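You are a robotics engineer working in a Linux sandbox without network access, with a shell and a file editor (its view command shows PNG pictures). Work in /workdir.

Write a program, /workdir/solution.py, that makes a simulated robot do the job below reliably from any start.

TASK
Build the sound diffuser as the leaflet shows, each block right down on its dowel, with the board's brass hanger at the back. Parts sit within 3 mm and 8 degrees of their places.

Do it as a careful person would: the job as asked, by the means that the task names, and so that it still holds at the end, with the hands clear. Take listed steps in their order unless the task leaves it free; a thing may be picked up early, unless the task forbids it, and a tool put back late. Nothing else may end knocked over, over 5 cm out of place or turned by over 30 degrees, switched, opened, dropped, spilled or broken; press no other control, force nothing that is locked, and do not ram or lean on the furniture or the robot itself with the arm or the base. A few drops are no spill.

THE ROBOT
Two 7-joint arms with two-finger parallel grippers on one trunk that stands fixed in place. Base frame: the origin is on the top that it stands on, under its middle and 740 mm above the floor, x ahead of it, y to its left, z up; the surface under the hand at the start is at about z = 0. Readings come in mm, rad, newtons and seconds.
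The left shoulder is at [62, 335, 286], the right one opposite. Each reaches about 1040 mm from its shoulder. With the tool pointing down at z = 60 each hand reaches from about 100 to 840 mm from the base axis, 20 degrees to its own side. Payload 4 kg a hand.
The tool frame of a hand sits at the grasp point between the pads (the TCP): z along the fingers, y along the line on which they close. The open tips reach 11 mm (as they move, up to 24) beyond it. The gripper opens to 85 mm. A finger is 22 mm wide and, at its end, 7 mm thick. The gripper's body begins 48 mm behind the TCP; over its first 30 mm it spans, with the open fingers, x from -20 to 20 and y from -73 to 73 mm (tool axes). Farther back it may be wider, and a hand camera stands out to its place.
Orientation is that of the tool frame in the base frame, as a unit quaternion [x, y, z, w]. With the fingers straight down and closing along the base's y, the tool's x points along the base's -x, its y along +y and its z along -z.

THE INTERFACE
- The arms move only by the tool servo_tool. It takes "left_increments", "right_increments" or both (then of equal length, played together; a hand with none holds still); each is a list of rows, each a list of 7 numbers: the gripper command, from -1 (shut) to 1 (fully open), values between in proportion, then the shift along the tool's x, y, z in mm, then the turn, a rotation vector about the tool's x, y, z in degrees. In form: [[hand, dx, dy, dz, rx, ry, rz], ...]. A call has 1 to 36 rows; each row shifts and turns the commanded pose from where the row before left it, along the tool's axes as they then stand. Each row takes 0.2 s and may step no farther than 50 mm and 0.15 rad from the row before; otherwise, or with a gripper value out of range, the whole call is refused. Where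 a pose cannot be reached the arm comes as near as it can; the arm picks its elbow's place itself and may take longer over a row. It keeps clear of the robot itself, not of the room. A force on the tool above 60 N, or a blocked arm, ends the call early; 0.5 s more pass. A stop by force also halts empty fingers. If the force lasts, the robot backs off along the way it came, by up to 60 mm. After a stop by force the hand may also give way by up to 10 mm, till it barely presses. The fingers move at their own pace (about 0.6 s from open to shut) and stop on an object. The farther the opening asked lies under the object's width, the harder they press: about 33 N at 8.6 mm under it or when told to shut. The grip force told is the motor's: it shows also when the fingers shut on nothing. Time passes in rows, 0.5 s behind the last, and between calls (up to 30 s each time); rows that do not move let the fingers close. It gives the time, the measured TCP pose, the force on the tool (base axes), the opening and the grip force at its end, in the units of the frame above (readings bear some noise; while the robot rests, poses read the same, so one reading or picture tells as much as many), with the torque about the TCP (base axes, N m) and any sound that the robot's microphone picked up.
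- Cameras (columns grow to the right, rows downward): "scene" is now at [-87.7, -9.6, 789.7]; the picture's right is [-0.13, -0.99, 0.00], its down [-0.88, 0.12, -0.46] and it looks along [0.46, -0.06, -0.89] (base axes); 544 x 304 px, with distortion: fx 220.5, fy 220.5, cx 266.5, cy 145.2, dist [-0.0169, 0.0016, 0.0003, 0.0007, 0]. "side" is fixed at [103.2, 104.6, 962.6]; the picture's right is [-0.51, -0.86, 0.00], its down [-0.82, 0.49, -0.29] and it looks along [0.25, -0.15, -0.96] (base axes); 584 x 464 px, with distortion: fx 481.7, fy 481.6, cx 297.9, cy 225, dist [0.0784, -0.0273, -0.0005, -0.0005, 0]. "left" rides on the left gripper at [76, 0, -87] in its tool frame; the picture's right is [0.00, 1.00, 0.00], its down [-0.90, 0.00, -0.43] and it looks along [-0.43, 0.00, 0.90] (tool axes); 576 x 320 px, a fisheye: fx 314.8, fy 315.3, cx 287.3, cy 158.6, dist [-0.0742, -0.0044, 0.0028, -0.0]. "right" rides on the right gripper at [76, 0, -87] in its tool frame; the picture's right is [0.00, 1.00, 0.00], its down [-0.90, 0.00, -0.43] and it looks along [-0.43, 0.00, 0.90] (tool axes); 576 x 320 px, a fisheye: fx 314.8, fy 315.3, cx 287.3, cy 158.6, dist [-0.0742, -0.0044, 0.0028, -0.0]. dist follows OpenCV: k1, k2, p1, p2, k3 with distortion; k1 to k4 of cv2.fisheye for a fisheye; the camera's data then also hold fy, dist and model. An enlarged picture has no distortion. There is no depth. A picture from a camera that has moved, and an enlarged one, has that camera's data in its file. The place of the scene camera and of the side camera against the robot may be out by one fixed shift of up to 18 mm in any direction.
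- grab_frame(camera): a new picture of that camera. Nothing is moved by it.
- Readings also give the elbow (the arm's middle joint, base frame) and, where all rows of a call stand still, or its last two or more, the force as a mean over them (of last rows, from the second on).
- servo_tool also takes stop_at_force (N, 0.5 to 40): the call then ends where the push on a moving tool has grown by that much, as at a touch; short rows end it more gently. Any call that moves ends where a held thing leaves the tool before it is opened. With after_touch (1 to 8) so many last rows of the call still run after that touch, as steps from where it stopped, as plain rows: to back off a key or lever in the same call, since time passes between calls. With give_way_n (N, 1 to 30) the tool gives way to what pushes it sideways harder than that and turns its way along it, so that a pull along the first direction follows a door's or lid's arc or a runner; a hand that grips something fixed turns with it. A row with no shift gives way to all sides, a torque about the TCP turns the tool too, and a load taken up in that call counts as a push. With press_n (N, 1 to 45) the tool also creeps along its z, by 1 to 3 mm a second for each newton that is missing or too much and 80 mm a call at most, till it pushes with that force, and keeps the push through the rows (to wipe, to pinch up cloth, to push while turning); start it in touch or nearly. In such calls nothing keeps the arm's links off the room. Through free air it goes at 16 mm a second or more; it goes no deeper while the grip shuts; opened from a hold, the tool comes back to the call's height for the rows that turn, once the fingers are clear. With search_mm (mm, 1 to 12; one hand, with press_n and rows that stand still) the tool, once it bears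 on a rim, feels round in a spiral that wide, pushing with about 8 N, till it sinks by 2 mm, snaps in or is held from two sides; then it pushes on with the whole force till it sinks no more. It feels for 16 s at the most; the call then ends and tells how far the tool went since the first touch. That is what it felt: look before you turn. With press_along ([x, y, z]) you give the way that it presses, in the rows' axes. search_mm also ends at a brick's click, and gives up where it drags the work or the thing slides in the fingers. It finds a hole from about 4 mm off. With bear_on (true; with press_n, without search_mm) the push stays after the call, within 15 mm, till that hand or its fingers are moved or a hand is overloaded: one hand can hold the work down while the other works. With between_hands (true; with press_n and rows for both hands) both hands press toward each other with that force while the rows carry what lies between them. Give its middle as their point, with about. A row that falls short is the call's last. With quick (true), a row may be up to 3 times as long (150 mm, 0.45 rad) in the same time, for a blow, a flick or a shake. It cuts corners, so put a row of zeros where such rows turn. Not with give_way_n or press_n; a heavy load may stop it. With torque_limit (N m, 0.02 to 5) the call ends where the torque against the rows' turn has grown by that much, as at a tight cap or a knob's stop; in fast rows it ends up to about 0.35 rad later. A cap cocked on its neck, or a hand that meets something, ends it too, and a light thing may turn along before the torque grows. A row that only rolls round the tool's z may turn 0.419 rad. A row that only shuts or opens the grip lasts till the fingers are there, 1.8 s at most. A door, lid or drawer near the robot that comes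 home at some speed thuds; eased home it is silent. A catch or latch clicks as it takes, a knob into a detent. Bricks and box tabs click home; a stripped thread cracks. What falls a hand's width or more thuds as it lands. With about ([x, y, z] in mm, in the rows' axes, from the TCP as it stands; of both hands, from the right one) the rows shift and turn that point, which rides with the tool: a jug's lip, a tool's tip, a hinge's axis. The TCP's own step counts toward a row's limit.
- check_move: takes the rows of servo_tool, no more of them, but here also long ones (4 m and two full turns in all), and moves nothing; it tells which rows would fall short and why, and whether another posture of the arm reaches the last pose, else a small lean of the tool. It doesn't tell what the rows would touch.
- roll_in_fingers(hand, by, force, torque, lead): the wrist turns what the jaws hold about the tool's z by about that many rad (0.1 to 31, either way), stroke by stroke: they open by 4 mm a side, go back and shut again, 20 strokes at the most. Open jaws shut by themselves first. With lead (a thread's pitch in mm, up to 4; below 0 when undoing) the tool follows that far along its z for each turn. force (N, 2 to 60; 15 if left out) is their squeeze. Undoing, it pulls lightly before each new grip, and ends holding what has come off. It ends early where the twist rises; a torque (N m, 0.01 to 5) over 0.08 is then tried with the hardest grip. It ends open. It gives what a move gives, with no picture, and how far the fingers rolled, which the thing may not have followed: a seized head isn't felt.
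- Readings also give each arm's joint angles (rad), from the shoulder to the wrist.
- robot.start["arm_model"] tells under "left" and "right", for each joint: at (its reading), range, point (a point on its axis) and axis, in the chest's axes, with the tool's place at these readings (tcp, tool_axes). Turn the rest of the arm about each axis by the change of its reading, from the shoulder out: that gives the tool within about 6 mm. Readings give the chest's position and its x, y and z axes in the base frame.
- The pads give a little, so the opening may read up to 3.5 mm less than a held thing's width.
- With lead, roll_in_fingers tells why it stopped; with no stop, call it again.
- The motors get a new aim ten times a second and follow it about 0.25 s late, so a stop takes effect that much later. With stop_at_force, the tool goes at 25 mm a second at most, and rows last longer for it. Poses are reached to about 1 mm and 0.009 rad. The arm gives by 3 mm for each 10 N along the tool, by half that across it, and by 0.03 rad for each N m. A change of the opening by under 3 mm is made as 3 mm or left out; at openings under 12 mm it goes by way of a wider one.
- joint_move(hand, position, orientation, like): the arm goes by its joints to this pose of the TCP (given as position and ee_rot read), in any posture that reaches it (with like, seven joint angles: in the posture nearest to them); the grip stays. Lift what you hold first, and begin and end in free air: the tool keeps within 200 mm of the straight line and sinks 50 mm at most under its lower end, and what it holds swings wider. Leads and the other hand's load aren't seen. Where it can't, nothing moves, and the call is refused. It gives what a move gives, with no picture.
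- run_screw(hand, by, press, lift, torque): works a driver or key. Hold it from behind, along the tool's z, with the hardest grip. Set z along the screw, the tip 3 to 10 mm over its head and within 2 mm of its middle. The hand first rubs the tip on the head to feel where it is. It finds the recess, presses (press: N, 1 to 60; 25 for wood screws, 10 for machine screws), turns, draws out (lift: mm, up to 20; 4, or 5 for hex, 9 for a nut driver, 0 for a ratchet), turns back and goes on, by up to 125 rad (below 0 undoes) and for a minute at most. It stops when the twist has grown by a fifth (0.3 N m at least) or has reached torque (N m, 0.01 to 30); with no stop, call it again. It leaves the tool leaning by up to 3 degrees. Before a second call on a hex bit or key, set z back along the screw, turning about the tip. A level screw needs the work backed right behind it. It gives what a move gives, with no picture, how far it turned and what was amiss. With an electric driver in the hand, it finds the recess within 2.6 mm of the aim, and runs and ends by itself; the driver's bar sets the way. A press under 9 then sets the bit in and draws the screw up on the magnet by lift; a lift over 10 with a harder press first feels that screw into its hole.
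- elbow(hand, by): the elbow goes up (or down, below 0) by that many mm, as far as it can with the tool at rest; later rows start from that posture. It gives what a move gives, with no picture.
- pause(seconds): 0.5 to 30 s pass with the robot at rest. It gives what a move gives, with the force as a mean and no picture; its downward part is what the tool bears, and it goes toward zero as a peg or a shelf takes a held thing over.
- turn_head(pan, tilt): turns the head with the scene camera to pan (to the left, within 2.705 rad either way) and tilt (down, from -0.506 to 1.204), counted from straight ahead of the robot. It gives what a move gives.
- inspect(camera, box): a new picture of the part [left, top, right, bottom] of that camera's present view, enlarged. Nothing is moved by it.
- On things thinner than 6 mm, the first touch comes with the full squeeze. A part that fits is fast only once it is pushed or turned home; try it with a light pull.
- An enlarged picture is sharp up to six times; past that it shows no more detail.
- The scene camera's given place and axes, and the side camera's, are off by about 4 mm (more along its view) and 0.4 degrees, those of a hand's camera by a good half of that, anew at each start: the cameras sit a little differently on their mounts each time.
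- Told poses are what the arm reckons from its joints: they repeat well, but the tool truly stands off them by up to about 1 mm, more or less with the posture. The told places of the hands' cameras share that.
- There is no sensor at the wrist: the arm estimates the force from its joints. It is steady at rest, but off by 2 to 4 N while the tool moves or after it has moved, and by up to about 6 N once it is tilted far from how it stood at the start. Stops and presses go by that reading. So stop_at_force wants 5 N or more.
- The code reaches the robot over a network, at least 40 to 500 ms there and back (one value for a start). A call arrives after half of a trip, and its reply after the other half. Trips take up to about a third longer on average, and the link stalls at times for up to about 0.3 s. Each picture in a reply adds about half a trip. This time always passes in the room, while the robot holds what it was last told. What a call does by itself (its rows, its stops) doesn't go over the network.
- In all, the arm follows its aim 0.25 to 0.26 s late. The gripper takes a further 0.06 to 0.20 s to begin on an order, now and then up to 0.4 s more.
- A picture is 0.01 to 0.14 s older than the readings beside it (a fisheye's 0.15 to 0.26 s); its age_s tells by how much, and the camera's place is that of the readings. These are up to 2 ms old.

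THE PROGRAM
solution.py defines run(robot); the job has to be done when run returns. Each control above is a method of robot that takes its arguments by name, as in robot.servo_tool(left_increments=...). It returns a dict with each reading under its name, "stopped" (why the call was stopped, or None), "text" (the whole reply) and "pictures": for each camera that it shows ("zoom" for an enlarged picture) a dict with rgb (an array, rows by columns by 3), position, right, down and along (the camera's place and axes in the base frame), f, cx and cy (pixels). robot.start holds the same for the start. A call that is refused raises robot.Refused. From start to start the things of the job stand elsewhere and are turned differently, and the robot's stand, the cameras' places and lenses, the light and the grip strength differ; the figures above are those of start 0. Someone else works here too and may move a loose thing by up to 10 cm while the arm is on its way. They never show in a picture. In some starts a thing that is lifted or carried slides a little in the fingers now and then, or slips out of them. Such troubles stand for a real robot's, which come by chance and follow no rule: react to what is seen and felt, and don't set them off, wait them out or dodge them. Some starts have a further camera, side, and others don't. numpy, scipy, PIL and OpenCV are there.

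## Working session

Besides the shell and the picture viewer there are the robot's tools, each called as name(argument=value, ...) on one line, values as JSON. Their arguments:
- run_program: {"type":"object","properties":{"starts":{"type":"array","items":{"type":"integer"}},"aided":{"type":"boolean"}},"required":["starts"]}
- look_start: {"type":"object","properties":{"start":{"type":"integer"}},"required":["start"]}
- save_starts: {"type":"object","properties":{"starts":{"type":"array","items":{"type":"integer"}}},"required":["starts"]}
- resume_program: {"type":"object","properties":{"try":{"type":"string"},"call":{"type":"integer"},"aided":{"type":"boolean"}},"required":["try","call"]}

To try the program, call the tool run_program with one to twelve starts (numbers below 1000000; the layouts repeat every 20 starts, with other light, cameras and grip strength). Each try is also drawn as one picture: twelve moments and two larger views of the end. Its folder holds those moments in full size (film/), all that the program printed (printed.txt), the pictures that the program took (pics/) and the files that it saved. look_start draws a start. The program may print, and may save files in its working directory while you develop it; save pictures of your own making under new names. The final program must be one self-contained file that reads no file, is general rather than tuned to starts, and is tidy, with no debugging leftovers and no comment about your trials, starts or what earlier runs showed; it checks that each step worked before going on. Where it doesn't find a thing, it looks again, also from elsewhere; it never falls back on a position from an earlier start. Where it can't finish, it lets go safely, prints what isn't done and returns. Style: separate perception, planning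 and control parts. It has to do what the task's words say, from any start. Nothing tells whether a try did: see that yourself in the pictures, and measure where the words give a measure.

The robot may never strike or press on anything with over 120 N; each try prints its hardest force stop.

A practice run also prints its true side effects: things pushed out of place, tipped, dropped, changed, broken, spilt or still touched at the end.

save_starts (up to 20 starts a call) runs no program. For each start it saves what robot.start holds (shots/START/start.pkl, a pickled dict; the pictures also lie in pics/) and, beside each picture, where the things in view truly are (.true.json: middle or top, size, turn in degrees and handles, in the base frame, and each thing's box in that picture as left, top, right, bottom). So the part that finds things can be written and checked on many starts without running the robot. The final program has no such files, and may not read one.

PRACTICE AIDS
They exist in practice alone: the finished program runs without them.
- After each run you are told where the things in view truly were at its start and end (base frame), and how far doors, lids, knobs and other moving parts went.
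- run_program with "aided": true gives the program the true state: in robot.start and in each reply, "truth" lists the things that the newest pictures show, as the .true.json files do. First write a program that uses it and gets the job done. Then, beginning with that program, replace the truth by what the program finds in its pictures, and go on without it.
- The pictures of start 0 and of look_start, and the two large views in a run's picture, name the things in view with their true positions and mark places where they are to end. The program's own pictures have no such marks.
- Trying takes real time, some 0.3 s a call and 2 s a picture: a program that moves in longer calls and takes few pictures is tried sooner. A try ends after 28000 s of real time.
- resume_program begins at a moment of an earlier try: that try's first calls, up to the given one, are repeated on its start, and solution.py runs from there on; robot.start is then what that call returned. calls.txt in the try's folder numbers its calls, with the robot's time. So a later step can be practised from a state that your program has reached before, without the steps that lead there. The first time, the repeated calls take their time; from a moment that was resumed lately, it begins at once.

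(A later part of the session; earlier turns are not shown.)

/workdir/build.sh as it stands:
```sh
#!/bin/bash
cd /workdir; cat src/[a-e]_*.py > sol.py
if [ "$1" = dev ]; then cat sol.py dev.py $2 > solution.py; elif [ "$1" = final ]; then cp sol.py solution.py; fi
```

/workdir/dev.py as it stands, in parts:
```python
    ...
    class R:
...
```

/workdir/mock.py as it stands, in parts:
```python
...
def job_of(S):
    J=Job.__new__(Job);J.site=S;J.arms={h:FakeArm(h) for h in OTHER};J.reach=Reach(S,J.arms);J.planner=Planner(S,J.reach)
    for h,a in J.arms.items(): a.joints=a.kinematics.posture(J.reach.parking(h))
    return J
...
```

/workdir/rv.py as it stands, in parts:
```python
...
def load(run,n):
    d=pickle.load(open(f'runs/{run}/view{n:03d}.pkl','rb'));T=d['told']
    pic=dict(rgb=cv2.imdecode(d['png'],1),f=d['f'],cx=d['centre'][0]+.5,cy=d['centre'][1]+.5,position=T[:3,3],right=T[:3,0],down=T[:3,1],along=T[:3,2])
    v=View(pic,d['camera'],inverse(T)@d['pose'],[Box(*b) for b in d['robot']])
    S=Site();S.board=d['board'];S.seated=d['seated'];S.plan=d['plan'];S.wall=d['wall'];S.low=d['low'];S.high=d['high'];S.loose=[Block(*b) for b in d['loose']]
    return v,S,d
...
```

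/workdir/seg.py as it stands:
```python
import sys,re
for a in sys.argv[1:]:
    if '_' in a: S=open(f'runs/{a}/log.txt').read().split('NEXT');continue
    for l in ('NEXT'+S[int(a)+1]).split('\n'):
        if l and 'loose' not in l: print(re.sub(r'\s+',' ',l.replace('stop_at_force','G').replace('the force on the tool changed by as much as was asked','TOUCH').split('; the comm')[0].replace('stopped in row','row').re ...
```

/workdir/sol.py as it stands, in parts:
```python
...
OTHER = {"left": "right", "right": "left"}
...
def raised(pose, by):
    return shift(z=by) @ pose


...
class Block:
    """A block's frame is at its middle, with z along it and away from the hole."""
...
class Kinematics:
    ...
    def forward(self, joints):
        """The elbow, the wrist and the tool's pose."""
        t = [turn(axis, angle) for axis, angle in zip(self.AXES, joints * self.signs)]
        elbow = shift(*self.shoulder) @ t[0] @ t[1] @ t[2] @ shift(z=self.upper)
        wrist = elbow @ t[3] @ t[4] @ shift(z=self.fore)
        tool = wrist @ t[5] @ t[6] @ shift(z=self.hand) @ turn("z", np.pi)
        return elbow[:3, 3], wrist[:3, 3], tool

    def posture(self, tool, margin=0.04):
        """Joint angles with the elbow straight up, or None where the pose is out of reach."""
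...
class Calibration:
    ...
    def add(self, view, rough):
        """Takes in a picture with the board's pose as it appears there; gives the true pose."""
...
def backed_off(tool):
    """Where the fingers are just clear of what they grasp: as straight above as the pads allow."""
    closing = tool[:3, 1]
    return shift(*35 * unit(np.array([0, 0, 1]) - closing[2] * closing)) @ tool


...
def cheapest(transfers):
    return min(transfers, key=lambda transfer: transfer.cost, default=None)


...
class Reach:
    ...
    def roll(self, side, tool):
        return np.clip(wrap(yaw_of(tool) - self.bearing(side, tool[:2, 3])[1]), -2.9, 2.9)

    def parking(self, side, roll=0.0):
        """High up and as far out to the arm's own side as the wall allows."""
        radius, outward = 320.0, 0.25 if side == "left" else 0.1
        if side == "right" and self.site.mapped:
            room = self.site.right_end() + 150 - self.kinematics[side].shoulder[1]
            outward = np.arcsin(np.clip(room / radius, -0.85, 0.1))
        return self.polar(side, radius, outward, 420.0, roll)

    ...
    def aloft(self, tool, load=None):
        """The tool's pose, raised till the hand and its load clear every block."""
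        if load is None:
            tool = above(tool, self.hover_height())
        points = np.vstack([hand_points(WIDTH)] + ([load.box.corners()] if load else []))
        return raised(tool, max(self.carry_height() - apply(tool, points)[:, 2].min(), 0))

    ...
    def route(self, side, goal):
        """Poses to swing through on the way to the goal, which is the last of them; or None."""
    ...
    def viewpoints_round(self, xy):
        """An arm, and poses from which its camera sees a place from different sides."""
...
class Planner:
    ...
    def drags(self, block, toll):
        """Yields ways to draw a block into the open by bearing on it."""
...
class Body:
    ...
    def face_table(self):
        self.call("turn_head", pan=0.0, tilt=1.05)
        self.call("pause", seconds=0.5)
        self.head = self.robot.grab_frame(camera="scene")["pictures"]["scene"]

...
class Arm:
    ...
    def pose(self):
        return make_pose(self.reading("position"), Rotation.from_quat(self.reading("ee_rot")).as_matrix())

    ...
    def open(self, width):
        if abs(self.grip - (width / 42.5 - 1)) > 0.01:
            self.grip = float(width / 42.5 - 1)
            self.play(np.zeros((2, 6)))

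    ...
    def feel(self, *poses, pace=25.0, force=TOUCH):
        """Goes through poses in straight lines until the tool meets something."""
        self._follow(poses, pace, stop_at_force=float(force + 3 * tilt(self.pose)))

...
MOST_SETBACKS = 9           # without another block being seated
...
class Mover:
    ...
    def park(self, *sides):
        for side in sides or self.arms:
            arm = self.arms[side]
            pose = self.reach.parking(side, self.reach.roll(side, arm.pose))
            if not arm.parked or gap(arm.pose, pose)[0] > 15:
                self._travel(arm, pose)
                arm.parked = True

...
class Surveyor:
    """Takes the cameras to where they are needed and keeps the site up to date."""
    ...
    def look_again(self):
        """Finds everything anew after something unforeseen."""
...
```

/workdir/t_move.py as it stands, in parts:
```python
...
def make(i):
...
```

```bash
cd /workdir && cat > t3.py <<'EOF'
from t_move import *
for i in [119,226,493,515,531,618,637,652,667,739,883,991,1012,1079,1108,1146,1266,1384,1469]:
    s,S,b=make(i);J=job_of(S);t=cheapest(J.planner.drags(b,0));a=J.arms[t.side];R=J.reach
    a.pose=a.kinematics.forward(a.joints)[2];J.arms[OTHER[t.side]].pose=R.parking(OTHER[t.side]);a.opening=85
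    r1=R.route(t.side,R.aloft(raised(backed_off(b.pose@t.grasp),15)))
    n=len(R.viewpoints_round(b.xy)[1])
    a.pose=R.aloft(backed_off(t.goal@t.grasp));a.joints=a.kinematics.posture(a.pose);a.opening=0
    r2=R.route(t.side,R.parking(t.side,R.roll(t.side,a.pose)))
    print(i,tag(t),r1 and len(r1),r2 and len(r2),n,end='; ')
EOF
python t3.py
cat > mkresume.py <<'EOF'
# mkresume.py run pic  -> resume.py (dev hook that restores the known state of a try)
import sys,pickle,base64,numpy as np
run,n=sys.argv[1],int(sys.argv[2]);M={}
for k in range(1,n+1):
    d=pickle.load(open(f'runs/{run}/view{k:03d}.pkl','rb'));M[d['camera']]=np.linalg.inv(d['told'])@d['pose']
st={k:d[k] for k in('board','seated','plan','wall','low','high','loose')};st['mounts']=M
open('resume.py','w').write('''
import base64 as _b
_st = _pk.loads(_b.b64decode(%r))
def _survey(self):
    self.body.calibration.mounts = _st.pop('mounts'); vars(self.site).update(_st); self.site.loose = [Block(*b) for b in _st['loose']]
    %s
    self.mover.park(); self.body.face_table(); self.surveyed = True; self.look_again()
Surveyor.survey = _survey
MOST_STEPS = %s; MOST_SETBACKS = 3
'''%(base64.b64encode(pickle.dumps(st)),sys.argv[4] if len(sys.argv)>4 else '',sys.argv[3]))
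EOF
python mkresume.py 016_start123 29 4 && ./build.sh dev resume.py; sed -n 88,91p runs/016_start123/calls.txt
```

```text
119 cR2^38DRAG 1 1 4; 226 cR2^38DRAG 1 1 4; 493 oR2^38DRAG 1 1 2; 515 cL4^57DRAG 1 1 3; 531 cR3^38DRAG 1 1 4; 618 cL3^38DRAG 2 1 2; 637 cR2^38DRAG 1 1 4; 652 cL3^38DRAG 2 1 3; 667 oR2^19DRAG 2 1 3; 739 cR2^38DRAG 1 1 4; 883 cR2^38DRAG 1 1 4; 991 cL7^57DRAG 1 1 3; 1012 cR3^38DRAG 1 1 4; 1079 cL2^38DRAG 1 1 3; 1108 cR2^38DRAG 1 1 3; 1146 cR2^38DRAG 1 1 4; 1266 cR2^38DRAG 1 1 4; 1384 cR2^26DRAG 1 1 4; 1469 cR2^38DRAG 1 1 4; 88 238.0 s servo_tool
89 240.2 s servo_tool
90 243.4 s joint_move
91 243.8 s inspect
```

resume_program(try="016_start123", call=90, aided=true)

```text
start 123: the program ran to its end; ended at 490 s after 87 calls; force stops 0; side effects: none; picture: runs/017_start123/film.png
truly, at the start (base frame, mm): dowel board middle [392.0, -28.0, 16.0], turned -92.0 degrees; short block middle [310.0, 235.0, 28.0], turned 107.0 degrees; tallest block middle [454.0, 215.0, 53.0], turned 82.0 degrees; shortest block middle [192.0, 198.0, 15.0], turned 101.0 degrees; tall block middle [393.0, 205.0, 40.0], turned 111.0 degrees; short block middle [234.0, 25.0, 28.0], turned 60.0 degrees; tall block middle [399.0, 136.0, 40.0], turned 101.0 degrees; shortest block middle [323.0, 146.0, 15.0], turned 96.0 degrees; tallest block middle [469.0, 139.0, 53.0], turned 92.0 degrees; short block middle [242.0, -137.0, 28.0], turned 86.0 degrees; tallest block middle [470.0, -187.0, 53.0], turned 100.0 degrees; shortest block middle [185.0, -209.0, 15.0], turned 84.0 degrees; tall block middle [402.0, -209.0, 40.0], turned 63.0 degrees; short block middle [333.0, -252.0, 28.0], turned 105.0 degrees; tallest block middle [492.0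, -251.0, 53.0], turned 87.0 degrees; shortest block middle [242.0, -232.0, 15.0], turned 89.0 degrees
truly, at the end (base frame, mm): dowel board middle [392.0, -28.0, 16.0], turned -92.0 degrees; short block middle [310.0, 235.0, 28.0], turned 107.0 degrees; tallest block middle [454.0, 215.0, 53.0], turned 82.0 degrees; shortest block middle [362.0, 52.0, 33.0], turned 87.0 degrees; tall block middle [393.0, 205.0, 40.0], turned 111.0 degrees; short block middle [234.0, 25.0, 28.0], turned 60.0 degrees; tall block middle [399.0, 136.0, 40.0], turned 101.0 degrees; shortest block middle [401.0, 11.0, 33.0], turned 89.0 degrees; tallest block middle [469.0, 139.0, 53.0], turned 92.0 degrees; short block middle [242.0, -137.0, 28.0], turned 86.0 degrees; tallest block middle [470.0, -187.0, 53.0], turned 100.0 degrees; shortest block middle [440.0, -29.0, 33.0], turned 88.0 degrees; tall block middle [402.0, -209.0, 40.0], turned 63.0 degrees; short block middle [333.0, -252.0, 28.0], turned 105.0 degrees; tallest block middle [492.0, -251.0, 53.0], turned 87.0 degrees; shortest block middle [358.0, -107.0, 33.0], turned 88.0 degrees
The diffuser is not finished: it takes too many steps.
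```

```bash
cd /workdir && python seg.py 017_start123 0 1 2 3 | grep -v "look\|joint [lr]"
```

```text
NEXT ('orange', 'right', array([ 289.1, -361.9, 27.5]), array([ 0., 0., 10.]), array([ 340. , -324. , 27.5]), 'cost 18.7 lean 15', 56)
 #31 321s servo r [ 295.3 -361.7 165.3] F [ 0.3 -1.8 -0.4] w 56.7 
 #33 328s servo r [ 295.3 -361.8 58.6] F [ 1. -1. -0.1] w 56.7 G 
 #34 329s servo r [ 295.3 -361.8 59. ] F [ 0.8 -1.2 0.2] w 38.1 
 #35 331s servo r [ 294.4 -361.6 180.6] F [ 0.9 -1.5 -1.5] w 38.1 
 held m0.89 [-1. 0.4 -0.7 0. -0. -0. ]
 #38 340s servo r [ 347. -324.4 58.8] F [-0.1 -1.5 -0.1] w 38.1 G row 6 (right): TOUCH
 #39 342s servo r [ 347. -324.4 58.8] F [ 0. -1.4 -0.7] w 46.9 
 #40 344s servo r [ 346.4 -324.1 165.8] F [ 0.4 -1.2 -1.2] w 46.9 
NEXT ('cream', 'right', array([ 136.8, -408.8, 15. ]), array([ 0., 0., 10.]), array([ 181.8, -408.8, 15. ]), 'cost 19.2 lean 57', 0)
 #42 348s servo r [ 150.3 -405.3 164.6] F [ 0.7 -2.2 -1.6] w 0.0 
 #44 354s servo r [ 149.8 -404.9 52.2] F [ 0.8 -3. 2.7] w 0.0 G 
 #45 357s servo r [ 194.9 -405.6 51.9] F [-0.4 -1.6 9.8] w 0.0 
 #46 359s servo r [ 195.3 -405.4 161.3] F [-0.3 -2.2 -1.3] w 0.0 
 #48 368s servo r [ 359.4 -355.2 209.7] F [ 0.1 -0.6 -1.1] w 84.7 
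 SCRUT [ 181.8 -408.8] 5 lack [0, 0, 0, 0] seated 4
 ENDS 2.44 5 [ 0. 0. 10.]
NEXT ('cream', 'right', array([ 182.7, -409.3, 15. ]), array([ 0., 0., 10.]), array([ 270.4, -372.9, 15. ]), 'cost 17.2 lean 38', 0)
 #59 404s servo r [ 186.8 -404.5 164.8] F [-0.1 -0.9 -0.7] w 0.0 
 #61 411s servo r [ 187.3 -405.4 55.6] F [ 1.4 -2. 5.8] w 0.0 G 
 #62 415s servo r [ 273.8 -368.6 55.4] F [ 0.7 -1.6 11.4] w 0.0 
 #63 417s servo r [ 274. -368. 162.] F [ 1. -1.5 -0.7] w 0.0 
 #65 426s servo r [ 359.4 -350.1 209.7] F [ 0.4 -0.5 0.3] w 85.0 
 SCRUT [ 270.4 -372.9] 5 lack [0, 0, 0, 0] seated 4
 ENDS 4.49 5 [ 0. 0. 10.]
NEXT ('cream', 'right', array([ 268.9, -373. , 15. ]), array([ 0., 0., 10.]), (3, 3), 'cost 4.0 lean 10', 56)
 #76 461s servo r [ 271.5 -372.9 165.2] F [ 1. -1.1 -0.1] w 56.0 
 #78 468s servo r [ 271.6 -372. 34.3] F [ 0.4 -1. 0.3] w 56.0 G 
 #79 470s servo r [ 271.5 -372.1 34.5] F [ 0.2 -1.1 0.3] w 38.1 
 #80 472s servo r [ 270.9 -371.8 156.2] F [ 0.6 -1.7 -1. ] w 38.1 
 held m0.80 [-0.5 0.5 -0.9 -0. 0. -0. ]
 board True 0.75 [380.3 -28.2 -1.7]
 #83 483s servo r [321.5 -66.2 52.6] F [ 1.1 -1.5 1.6] w 38.1 G row 6 (right): TOUCH
 push True [-0.2 0.3 0.3] [-0.3 -0.3 1.1]
 #84 484s servo r [321.6 -66.2 52.6] F [ 1.4 -1.2 0.6] w 47.2 
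 #85 486s servo r [321.7 -66.4 165.2] F [ 0.3 -1. -1.4] w 47.2 
 board True 0.76 [380.3 -28.3 -1.7]
!!! Setback it takes too many steps
PRINT The diffuser is not finished: it takes too many steps.
END real 751 cpu 15
```

View /workdir/runs/017_start123/film.png

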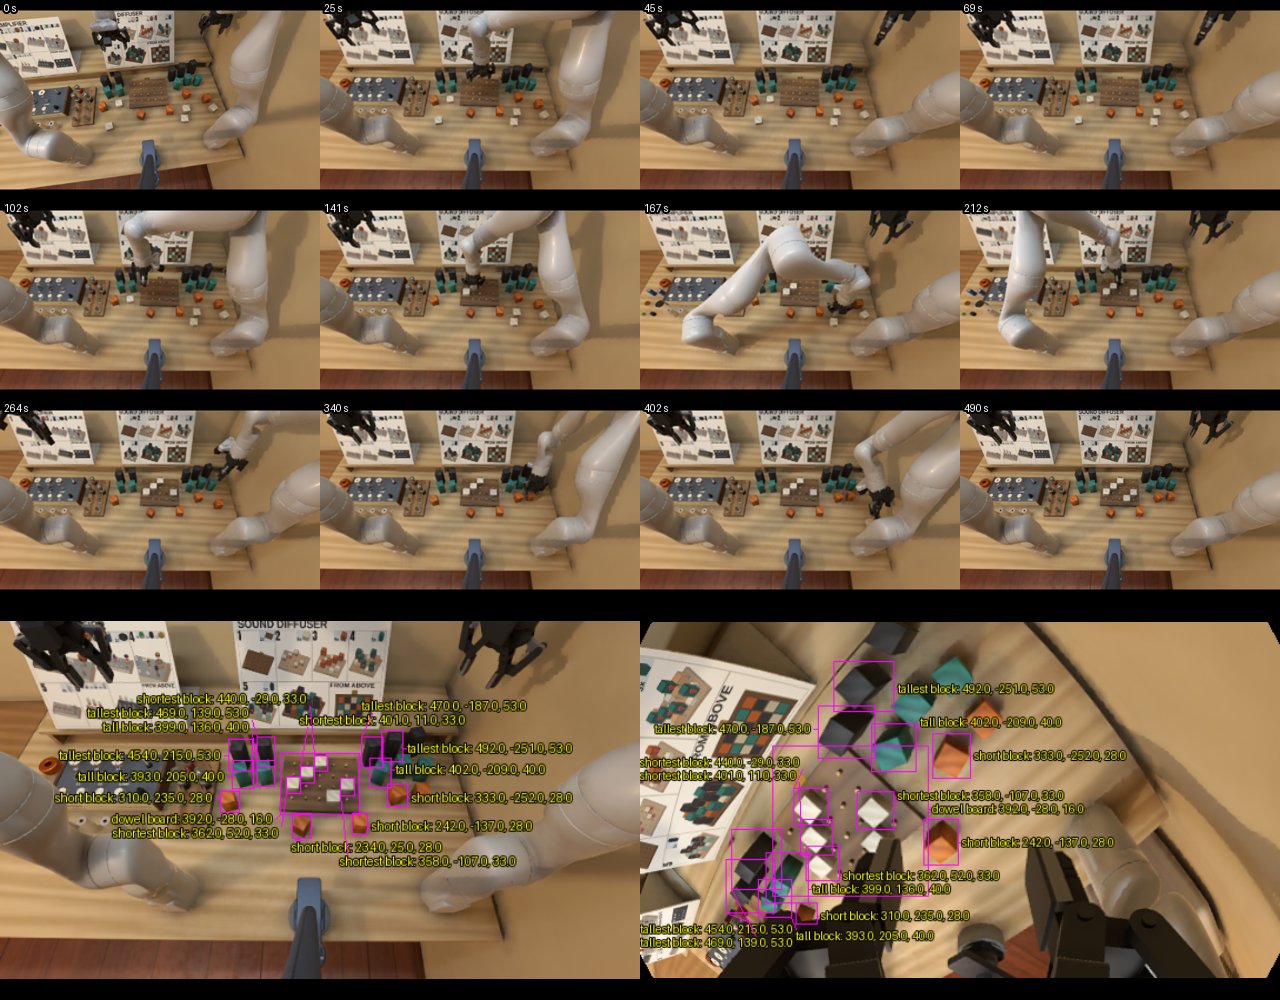

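```bash
cd /workdir && for r in 122 127 130 131; do echo == $r; grep -B7 -A8 "push False" runs/016_start$r/log.txt | grep -v "look\|board" | sed 's/stop_at_force/G/; s/the force on the tool changed by as much as was asked.*/TOUCH/; s/stopped in//; s/  */ /g' | cut -c1-130; done
```

```text
== 122
 #369 874s servo r [ 471.6 -564.9 248.1] F [ 0.1 -1.4 -0.7] w 38.0 
 #370 877s joint r [ 372.7 -276.8 247.1] F [ 0.3 -1.4 -1.6] w 38.0 
 held m0.81 [-0.6 -0.4 -0.2 0. -0. 0. ]
 #372 883s servo r [ 372.9 -279. 156. ] F [-1.1 -1. 0.9] w 38.0 G row 5 (right hand): TOUCH
 #373 884s servo r [ 373.2 -279.1 160.7] F [-0.1 -1.5 -1.4] w 38.0 
 push False [-0.2 0. -0.1] [-0.2 -0.4 34.8]
 #374 885s servo r [ 372.9 -279.3 247.1] F [ 0.6 -0.5 -1.8] w 38.0 
 held m0.83 [-0.7 0.6 -0.4 0. 0. 0. ]
 #376 892s servo r [ 373.4 -278.1 136.2] F [-0.8 0.7 -1.3] w 38.0 G row 6 (right hand): TOUCH
 #377 894s servo r [ 373.4 -278.1 126.1] F [-1.3 2. 6.1] w 38.0 G 
 push True [ 0.3 -0. 0.2] [0.1 0.9 0.5]
 #378 896s servo r [ 373.1 -278. 126. ] F [-0.5 -0.7 0.4] w 46.7 
== 127
 #408 909s servo r [ 448.3 -251.7 247.2] F [ 0.8 0.2 -2.1] w 38.0 
 #409 911s joint r [381.5 -78.1 247.1] F [ 1.2 -2.1 -2.3] w 38.0 
 held m0.84 [-0.1 -0. -0. 0. -0. 0. ]
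 #411 916s servo r [381.9 -78.2 180.6] F [ 1.2 1.2 -0.3] w 38.0 G row 5 (right hand): TOUCH
 #412 917s servo r [381.3 -78.4 185.5] F [ 0.4 -0.7 -3. ] w 38.0 
 push False [-0.1 0.5 0.4] [ 0.1 0. 59.7]
 #413 918s servo r [381.1 -78.8 247.3] F [ 1.1 0. -2.6] w 38.0 
 held m0.83 [ 0. -0.5 0.1 -0. 0. -0. ]
 #415 924s servo r [381.9 -77.5 126.2] F [ 0.9 -1.3 1. ] w 38.0 G row 6 (right hand): TOUCH
 push True [-0.1 -0.2 -0.2] [0.2 0.7 0.4]
 #416 926s servo r [381.9 -77.5 126.1] F [ 0.4 -1.2 0.7] w 46.8 
 #417 927s servo r [382. -78.1 185.9] F [ 1.8 -0.7 -3.3] w 46.8 
== 130
 #324 755s joint r [ 357.6 -327. 247.2] F [1.1 0.4 1.2] w 38.1 
 held m0.80 [ 0.2 -0.4 -0.9 -0. -0. -0. ]
 #326 762s servo r [ 358.3 -327. 130.6] F [ 1.7 -0.4 3.2] w 38.1 G row 6 (right hand): TOUCH
 #327 764s servo r [ 358.8 -327. 130.4] F [ 1.4 -0.5 2.9] w 38.1 G row 5 (right hand): TOUCH
 #328 764s servo r [ 358.9 -327. 135.3] F [ 2. -0.3 0.4] w 38.1 
 push False [ 0.3 0. -0.2] [ 0.6 -0.4 9.9]
 #329 766s servo r [ 357.5 -326.8 246.9] F [ 0.9 -0.1 -1. ] w 38.1 
 held m0.84 [-0.8 0.2 4.9 -0. 0. 0. ]
 #331 773s servo r [ 359. -326.6 130.5] F [ 1. -1.8 3.4] w 38.1 G row 6 (right hand): TOUCH
 push True [-0.2 -0.3 0.2] [0.1 0.3 0.2]
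 #332 774s servo r [ 360. -326.8 130.4] F [ 1.6 -1.4 1.9] w 47.1 
 #333 776s servo r [ 359.5 -326.7 190.6] F [ 0.5 -0.8 -0.5] w 47.1 
== 131
 #303 844s joint l [311.6 -96.7 203.8] F [-0.2 1.1 1.2] w 38.1 
 held m0.86 [-0.8 -0.8 -0.8 0. 0. 0. ]
 #305 851s servo l [312.4 -97.2 112.2] F [0. 0.6 0.2] w 38.1 G row 6 (left hand): TOUCH
 #306 853s servo l [313.1 -97.3 111.9] F [-0.6 1.2 0.8] w 38.1 G row 7 (left hand): TOUCH
 #307 854s servo l [312.9 -96.4 116.4] F [ 0.5 -0.8 0.4] w 38.1 
 push False [-0.3 -0. -0.1] [ 0.1 0.5 15.7]
 #308 856s servo l [312.8 -96.3 204.7] F [0.9 0.3 0.5] w 38.1 
 held m0.85 [-0.4 0.5 0.2 -0. -0. 0. ]
 #310 862s servo l [312.9 -96.5 101.3] F [-0.9 0.3 2.3] w 38.1 G row 6 (left hand): TOUCH
 push True [-0.2 -0.1 0.1] [-0.3 -0. 0.4]
 #311 864s servo l [313. -96.8 101.3] F [0.2 0.3 0.7] w 46.9 
 #312 866s servo l [313.1 -96.6 165.6] F [ 0.9 0.4 -0.5] w 46.9 
```

```bash
cd /workdir && ./build.sh && awk 'length>110{print FILENAME":"FNR": "length}' src/*.py; awk 'length>100' sol.py | wc -l; cat > unused.py <<'EOF'
import ast,re
s=open('sol.py').read();T=ast.parse(s);names=set()
for n in ast.walk(T):
    if isinstance(n,(ast.FunctionDef,ast.ClassDef)): names.add(n.name)
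    if isinstance(n,ast.alias): names.add(n.asname or n.name)
    if isinstance(n,ast.Name) and isinstance(n.ctx,ast.Store) and n.id.isupper(): names.add(n.id)
    if isinstance(n,ast.Attribute) and isinstance(n.ctx,ast.Store): names.add(n.attr)
used={n.id for n in ast.walk(T) if isinstance(n,ast.Name) and isinstance(n.ctx,ast.Load)}|{n.attr for n in ast.walk(T) if isinstance(n,ast.Attribute) and isinstance(n.ctx,ast.Load)}
print('unused',names-used)
for f in ast.walk(T):
    if isinstance(f,ast.FunctionDef):
        st={n.id for n in ast.walk(f) if isinstance(n,ast.Name) and isinstance(n.ctx,ast.Store)}|{a.arg for a in f.args.args}
        ld={n.id for n in ast.walk(f) if isinstance(n,ast.Name) and isinstance(n.ctx,ast.Load)}
        if st-ld-{'_','self'}: print(f.name,st-ld)
        if f.end_lineno-f.lineno>30: print('long',f.name,f.end_lineno-f.lineno)
EOF
python unused.py; grep -n "#" sol.py | grep -v "# ====" | cut -c1-150
```

```text
src/b_perception.py:745: 111
src/c_planning.py:212: 115
src/c_planning.py:256: 116
src/c_planning.py:307: 117
src/c_planning.py:309: 114
src/c_planning.py:354: 117
src/c_planning.py:519: 111
src/c_planning.py:526: 111
src/c_planning.py:557: 114
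src/c_planning.py:566: 116
src/c_planning.py:585: 112
src/c_planning.py:586: 112
src/c_planning.py:636: 115
src/e_job.py:255: 117
105
unused {'__init__'}
22:# Geometry
25:KINDS = ("cream", "orange", "teal", "black")            # in the order of the leaflet's steps
29:# The board's frame lies on the table under its middle, with x toward the hanger.
39:CAMERA_PLACE = np.array([76.0, 0.0, -87.0])     # of a hand's camera, in the tool's frame
40:CAMERA_SLANT = 0.445                            # of its line of sight from the tool's z
178:    match: float = 0.0          # how well it fitted the picture that placed it
179:    grain: float = np.inf       # mm per pixel in that picture
180:    sure: bool = True           # False while it is only presumed to stand upright
181:    cell: tuple = None          # where it is seated, if it is
307:# Perception
511:        if self.kind == "cream":      # its shaded sides have the colour of the table
535:# Which of x, y, z and the turns about them a fit may change.
648:    GOOD, BEYOND_DOUBT = 0.45, 0.62         # matches
689:        bulk -= ndimage.minimum_filter(bulk, (1, 21, 1))        # long streaks are no blocks
946:        self.plan = {}                  # cell -> kind
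947:        self.seated = {}                # cell -> kind
949:        self.wall = None                # the y at which the table ends on the right
950:        self.low, self.high = np.full(2, FAR), np.full(2, -FAR)     # the patch that the parts cover
952:        self.doubts = []                # places that want a close look
953:        self.tumbled = False            # whether a block may have fallen over
1039:        least = 0.0 if block.kind == "cream" else 0.3       # in the shade, cream shows by its outline alone
1130:# Planning
1133:GRIP_DEPTH = 19.5           # how far the tips reach down a block: they clear one that is a size shorter
1134:PAD_MIDDLE = 8.0            # from the tip to the middle of the part of the pad that holds
1135:HOVER = 165.0               # a height of the TCP at which the empty hand clears every block
1136:CARRY_GAP = 16.0            # between a load and the tallest thing that it may pass over
1137:WIDE, NARROW = 18, 9        # by how much the fingers open wider than a block
1144:# Costs, on a scale on which an easy transfer has about 1.
1260:    grasp: np.ndarray           # the tool in the block's frame
1261:    opening: float              # 0 where the block is dragged instead
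1262:    obstacles: list             # blocks that have to go before the hand fits there
1263:    cell: tuple = None          # None for a place on the table
1264:    goal: np.ndarray = None     # the block at the end; in the board's frame if it goes to a cell
1265:    serves: "Transfer" = None   # the transfer that this one makes room for
1376:        if not opening:     # shut fingers keep over the block, where nothing else can be
1532:        self.failed = []            # transfers that did not work
1533:        self.waiting = None         # the transfer whose obstacles are being cleared
1788:# Control
1791:TOUCH = 8.0                 # N
1844:        self.aim = self.pose[:3, :3]        # the commanded axes, along which rows count
1847:        self.load = None                    # the block in the fingers, in the tool's frame
1936:# The job
1940:MOST_SETBACKS = 9           # without another block being seated
1941:HOME_WITHIN = 1.5           # a block this near to the board's face is right down
1942:IN_THE_MOUTH = DOWEL_TOP - BOARD_TOP - 0.8      # below this height the dowel has entered the hole
```

```bash
cd /workdir && python - <<'EOF'
import pickle,glob,re,numpy as np
# what was moved by someone else, how far and whether turned (from the true states logged in practice runs)
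for f in sorted(glob.glob('runs/01[0-6]*/log.txt')+glob.glob('runs/00[79]*/log.txt')):
    run=f.split('/')[1];L=open(f).read().split('\n');last=None;k=0
    for l in L:
        m=re.search(r'pic (\d+)',l)
        if m: last=int(m[1])
        k+=l.startswith('NEXT')
        if '!!!' in l and ('did not close' in l or 'met something' in l or 'do not stand' in l or 'not where' in l):
            try: a,b=[pickle.load(open(f'runs/{run}/view{n:03d}.pkl','rb')) for n in (last,last+4)]
            except Exception: continue
            y=lambda p:np.degrees(np.arctan2(p[1,0],p[0,0]))
            gone=[x for x in a['loose'] if not any(np.hypot(*(x[1]-z[1])[:2,3])<8 for z in b['loose'])];new=[x for x in b['loose'] if not any(np.hypot(*(x[1]-z[1])[:2,3])<8 for z in a['loose'])]
            d=(b['board']-a['board'])[:2,3]
            print(run[:3],run[9:],k,l[12:34],'BOARD %s %.0f'%(d.round(),y(b['board'])-y(a['board'])) if np.hypot(*d)>3 else '',[(g[0],(n[1]-g[1])[:2,3].round().tolist(),round((y(n[1])-y(g[1])+45)%90-45)) for g,n in zip(gone,new)])
EOF
```

```text
010 42 4 the fingers did not cl  []
010 42 6 the fingers did not cl  []
010 42 37 the board is not where BOARD [35. 19.] -15 []
010 42 43 the hand met something  []
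010 42 44 the hand met something  []
010 42 45 the hand met something  []
010 42 47 the fingers did not cl  []
010 42 50 the hand met something  [('black', [5.0, 63.0], -7)]
010 48 3 the fingers did not cl  []
010 56 8 the fingers did not cl  []
010 56 13 a block met something   []
011 53 1 the fingers did not cl  [('cream', [-75.0, 38.0], -1)]
011 57 3 the fingers did not cl  [('cream', [-19.0, -71.0], 6)]
013 81 1 the fingers did not cl  [('cream', [-69.0, 15.0], -5)]
013 81 35 a block met something   []
013 85 2 the fingers did not cl  [('cream', [25.0, -70.0], 0)]
013 85 4 the blocks do not stan  []
013 90 1 the fingers did not cl  []
013 90 11 the blocks do not stan  [('cream', [-44.0, 26.0], 4)]
013 99 2 the blocks do not stan  [('cream', [-87.0, 107.0], -33)]
014 100 9 the fingers did not cl  [('orange', [-14.0, -64.0], -2)]
014 109 6 the blocks do not stan  [('orange', [-90.0, 436.0], 40)]
014 114 9 the board is not where  []
014 117 1 the fingers did not cl  [('cream', [-44.0, 52.0], 2)]
016 122 1 the fingers did not cl  []
016 123 5 the fingers did not cl  []
```

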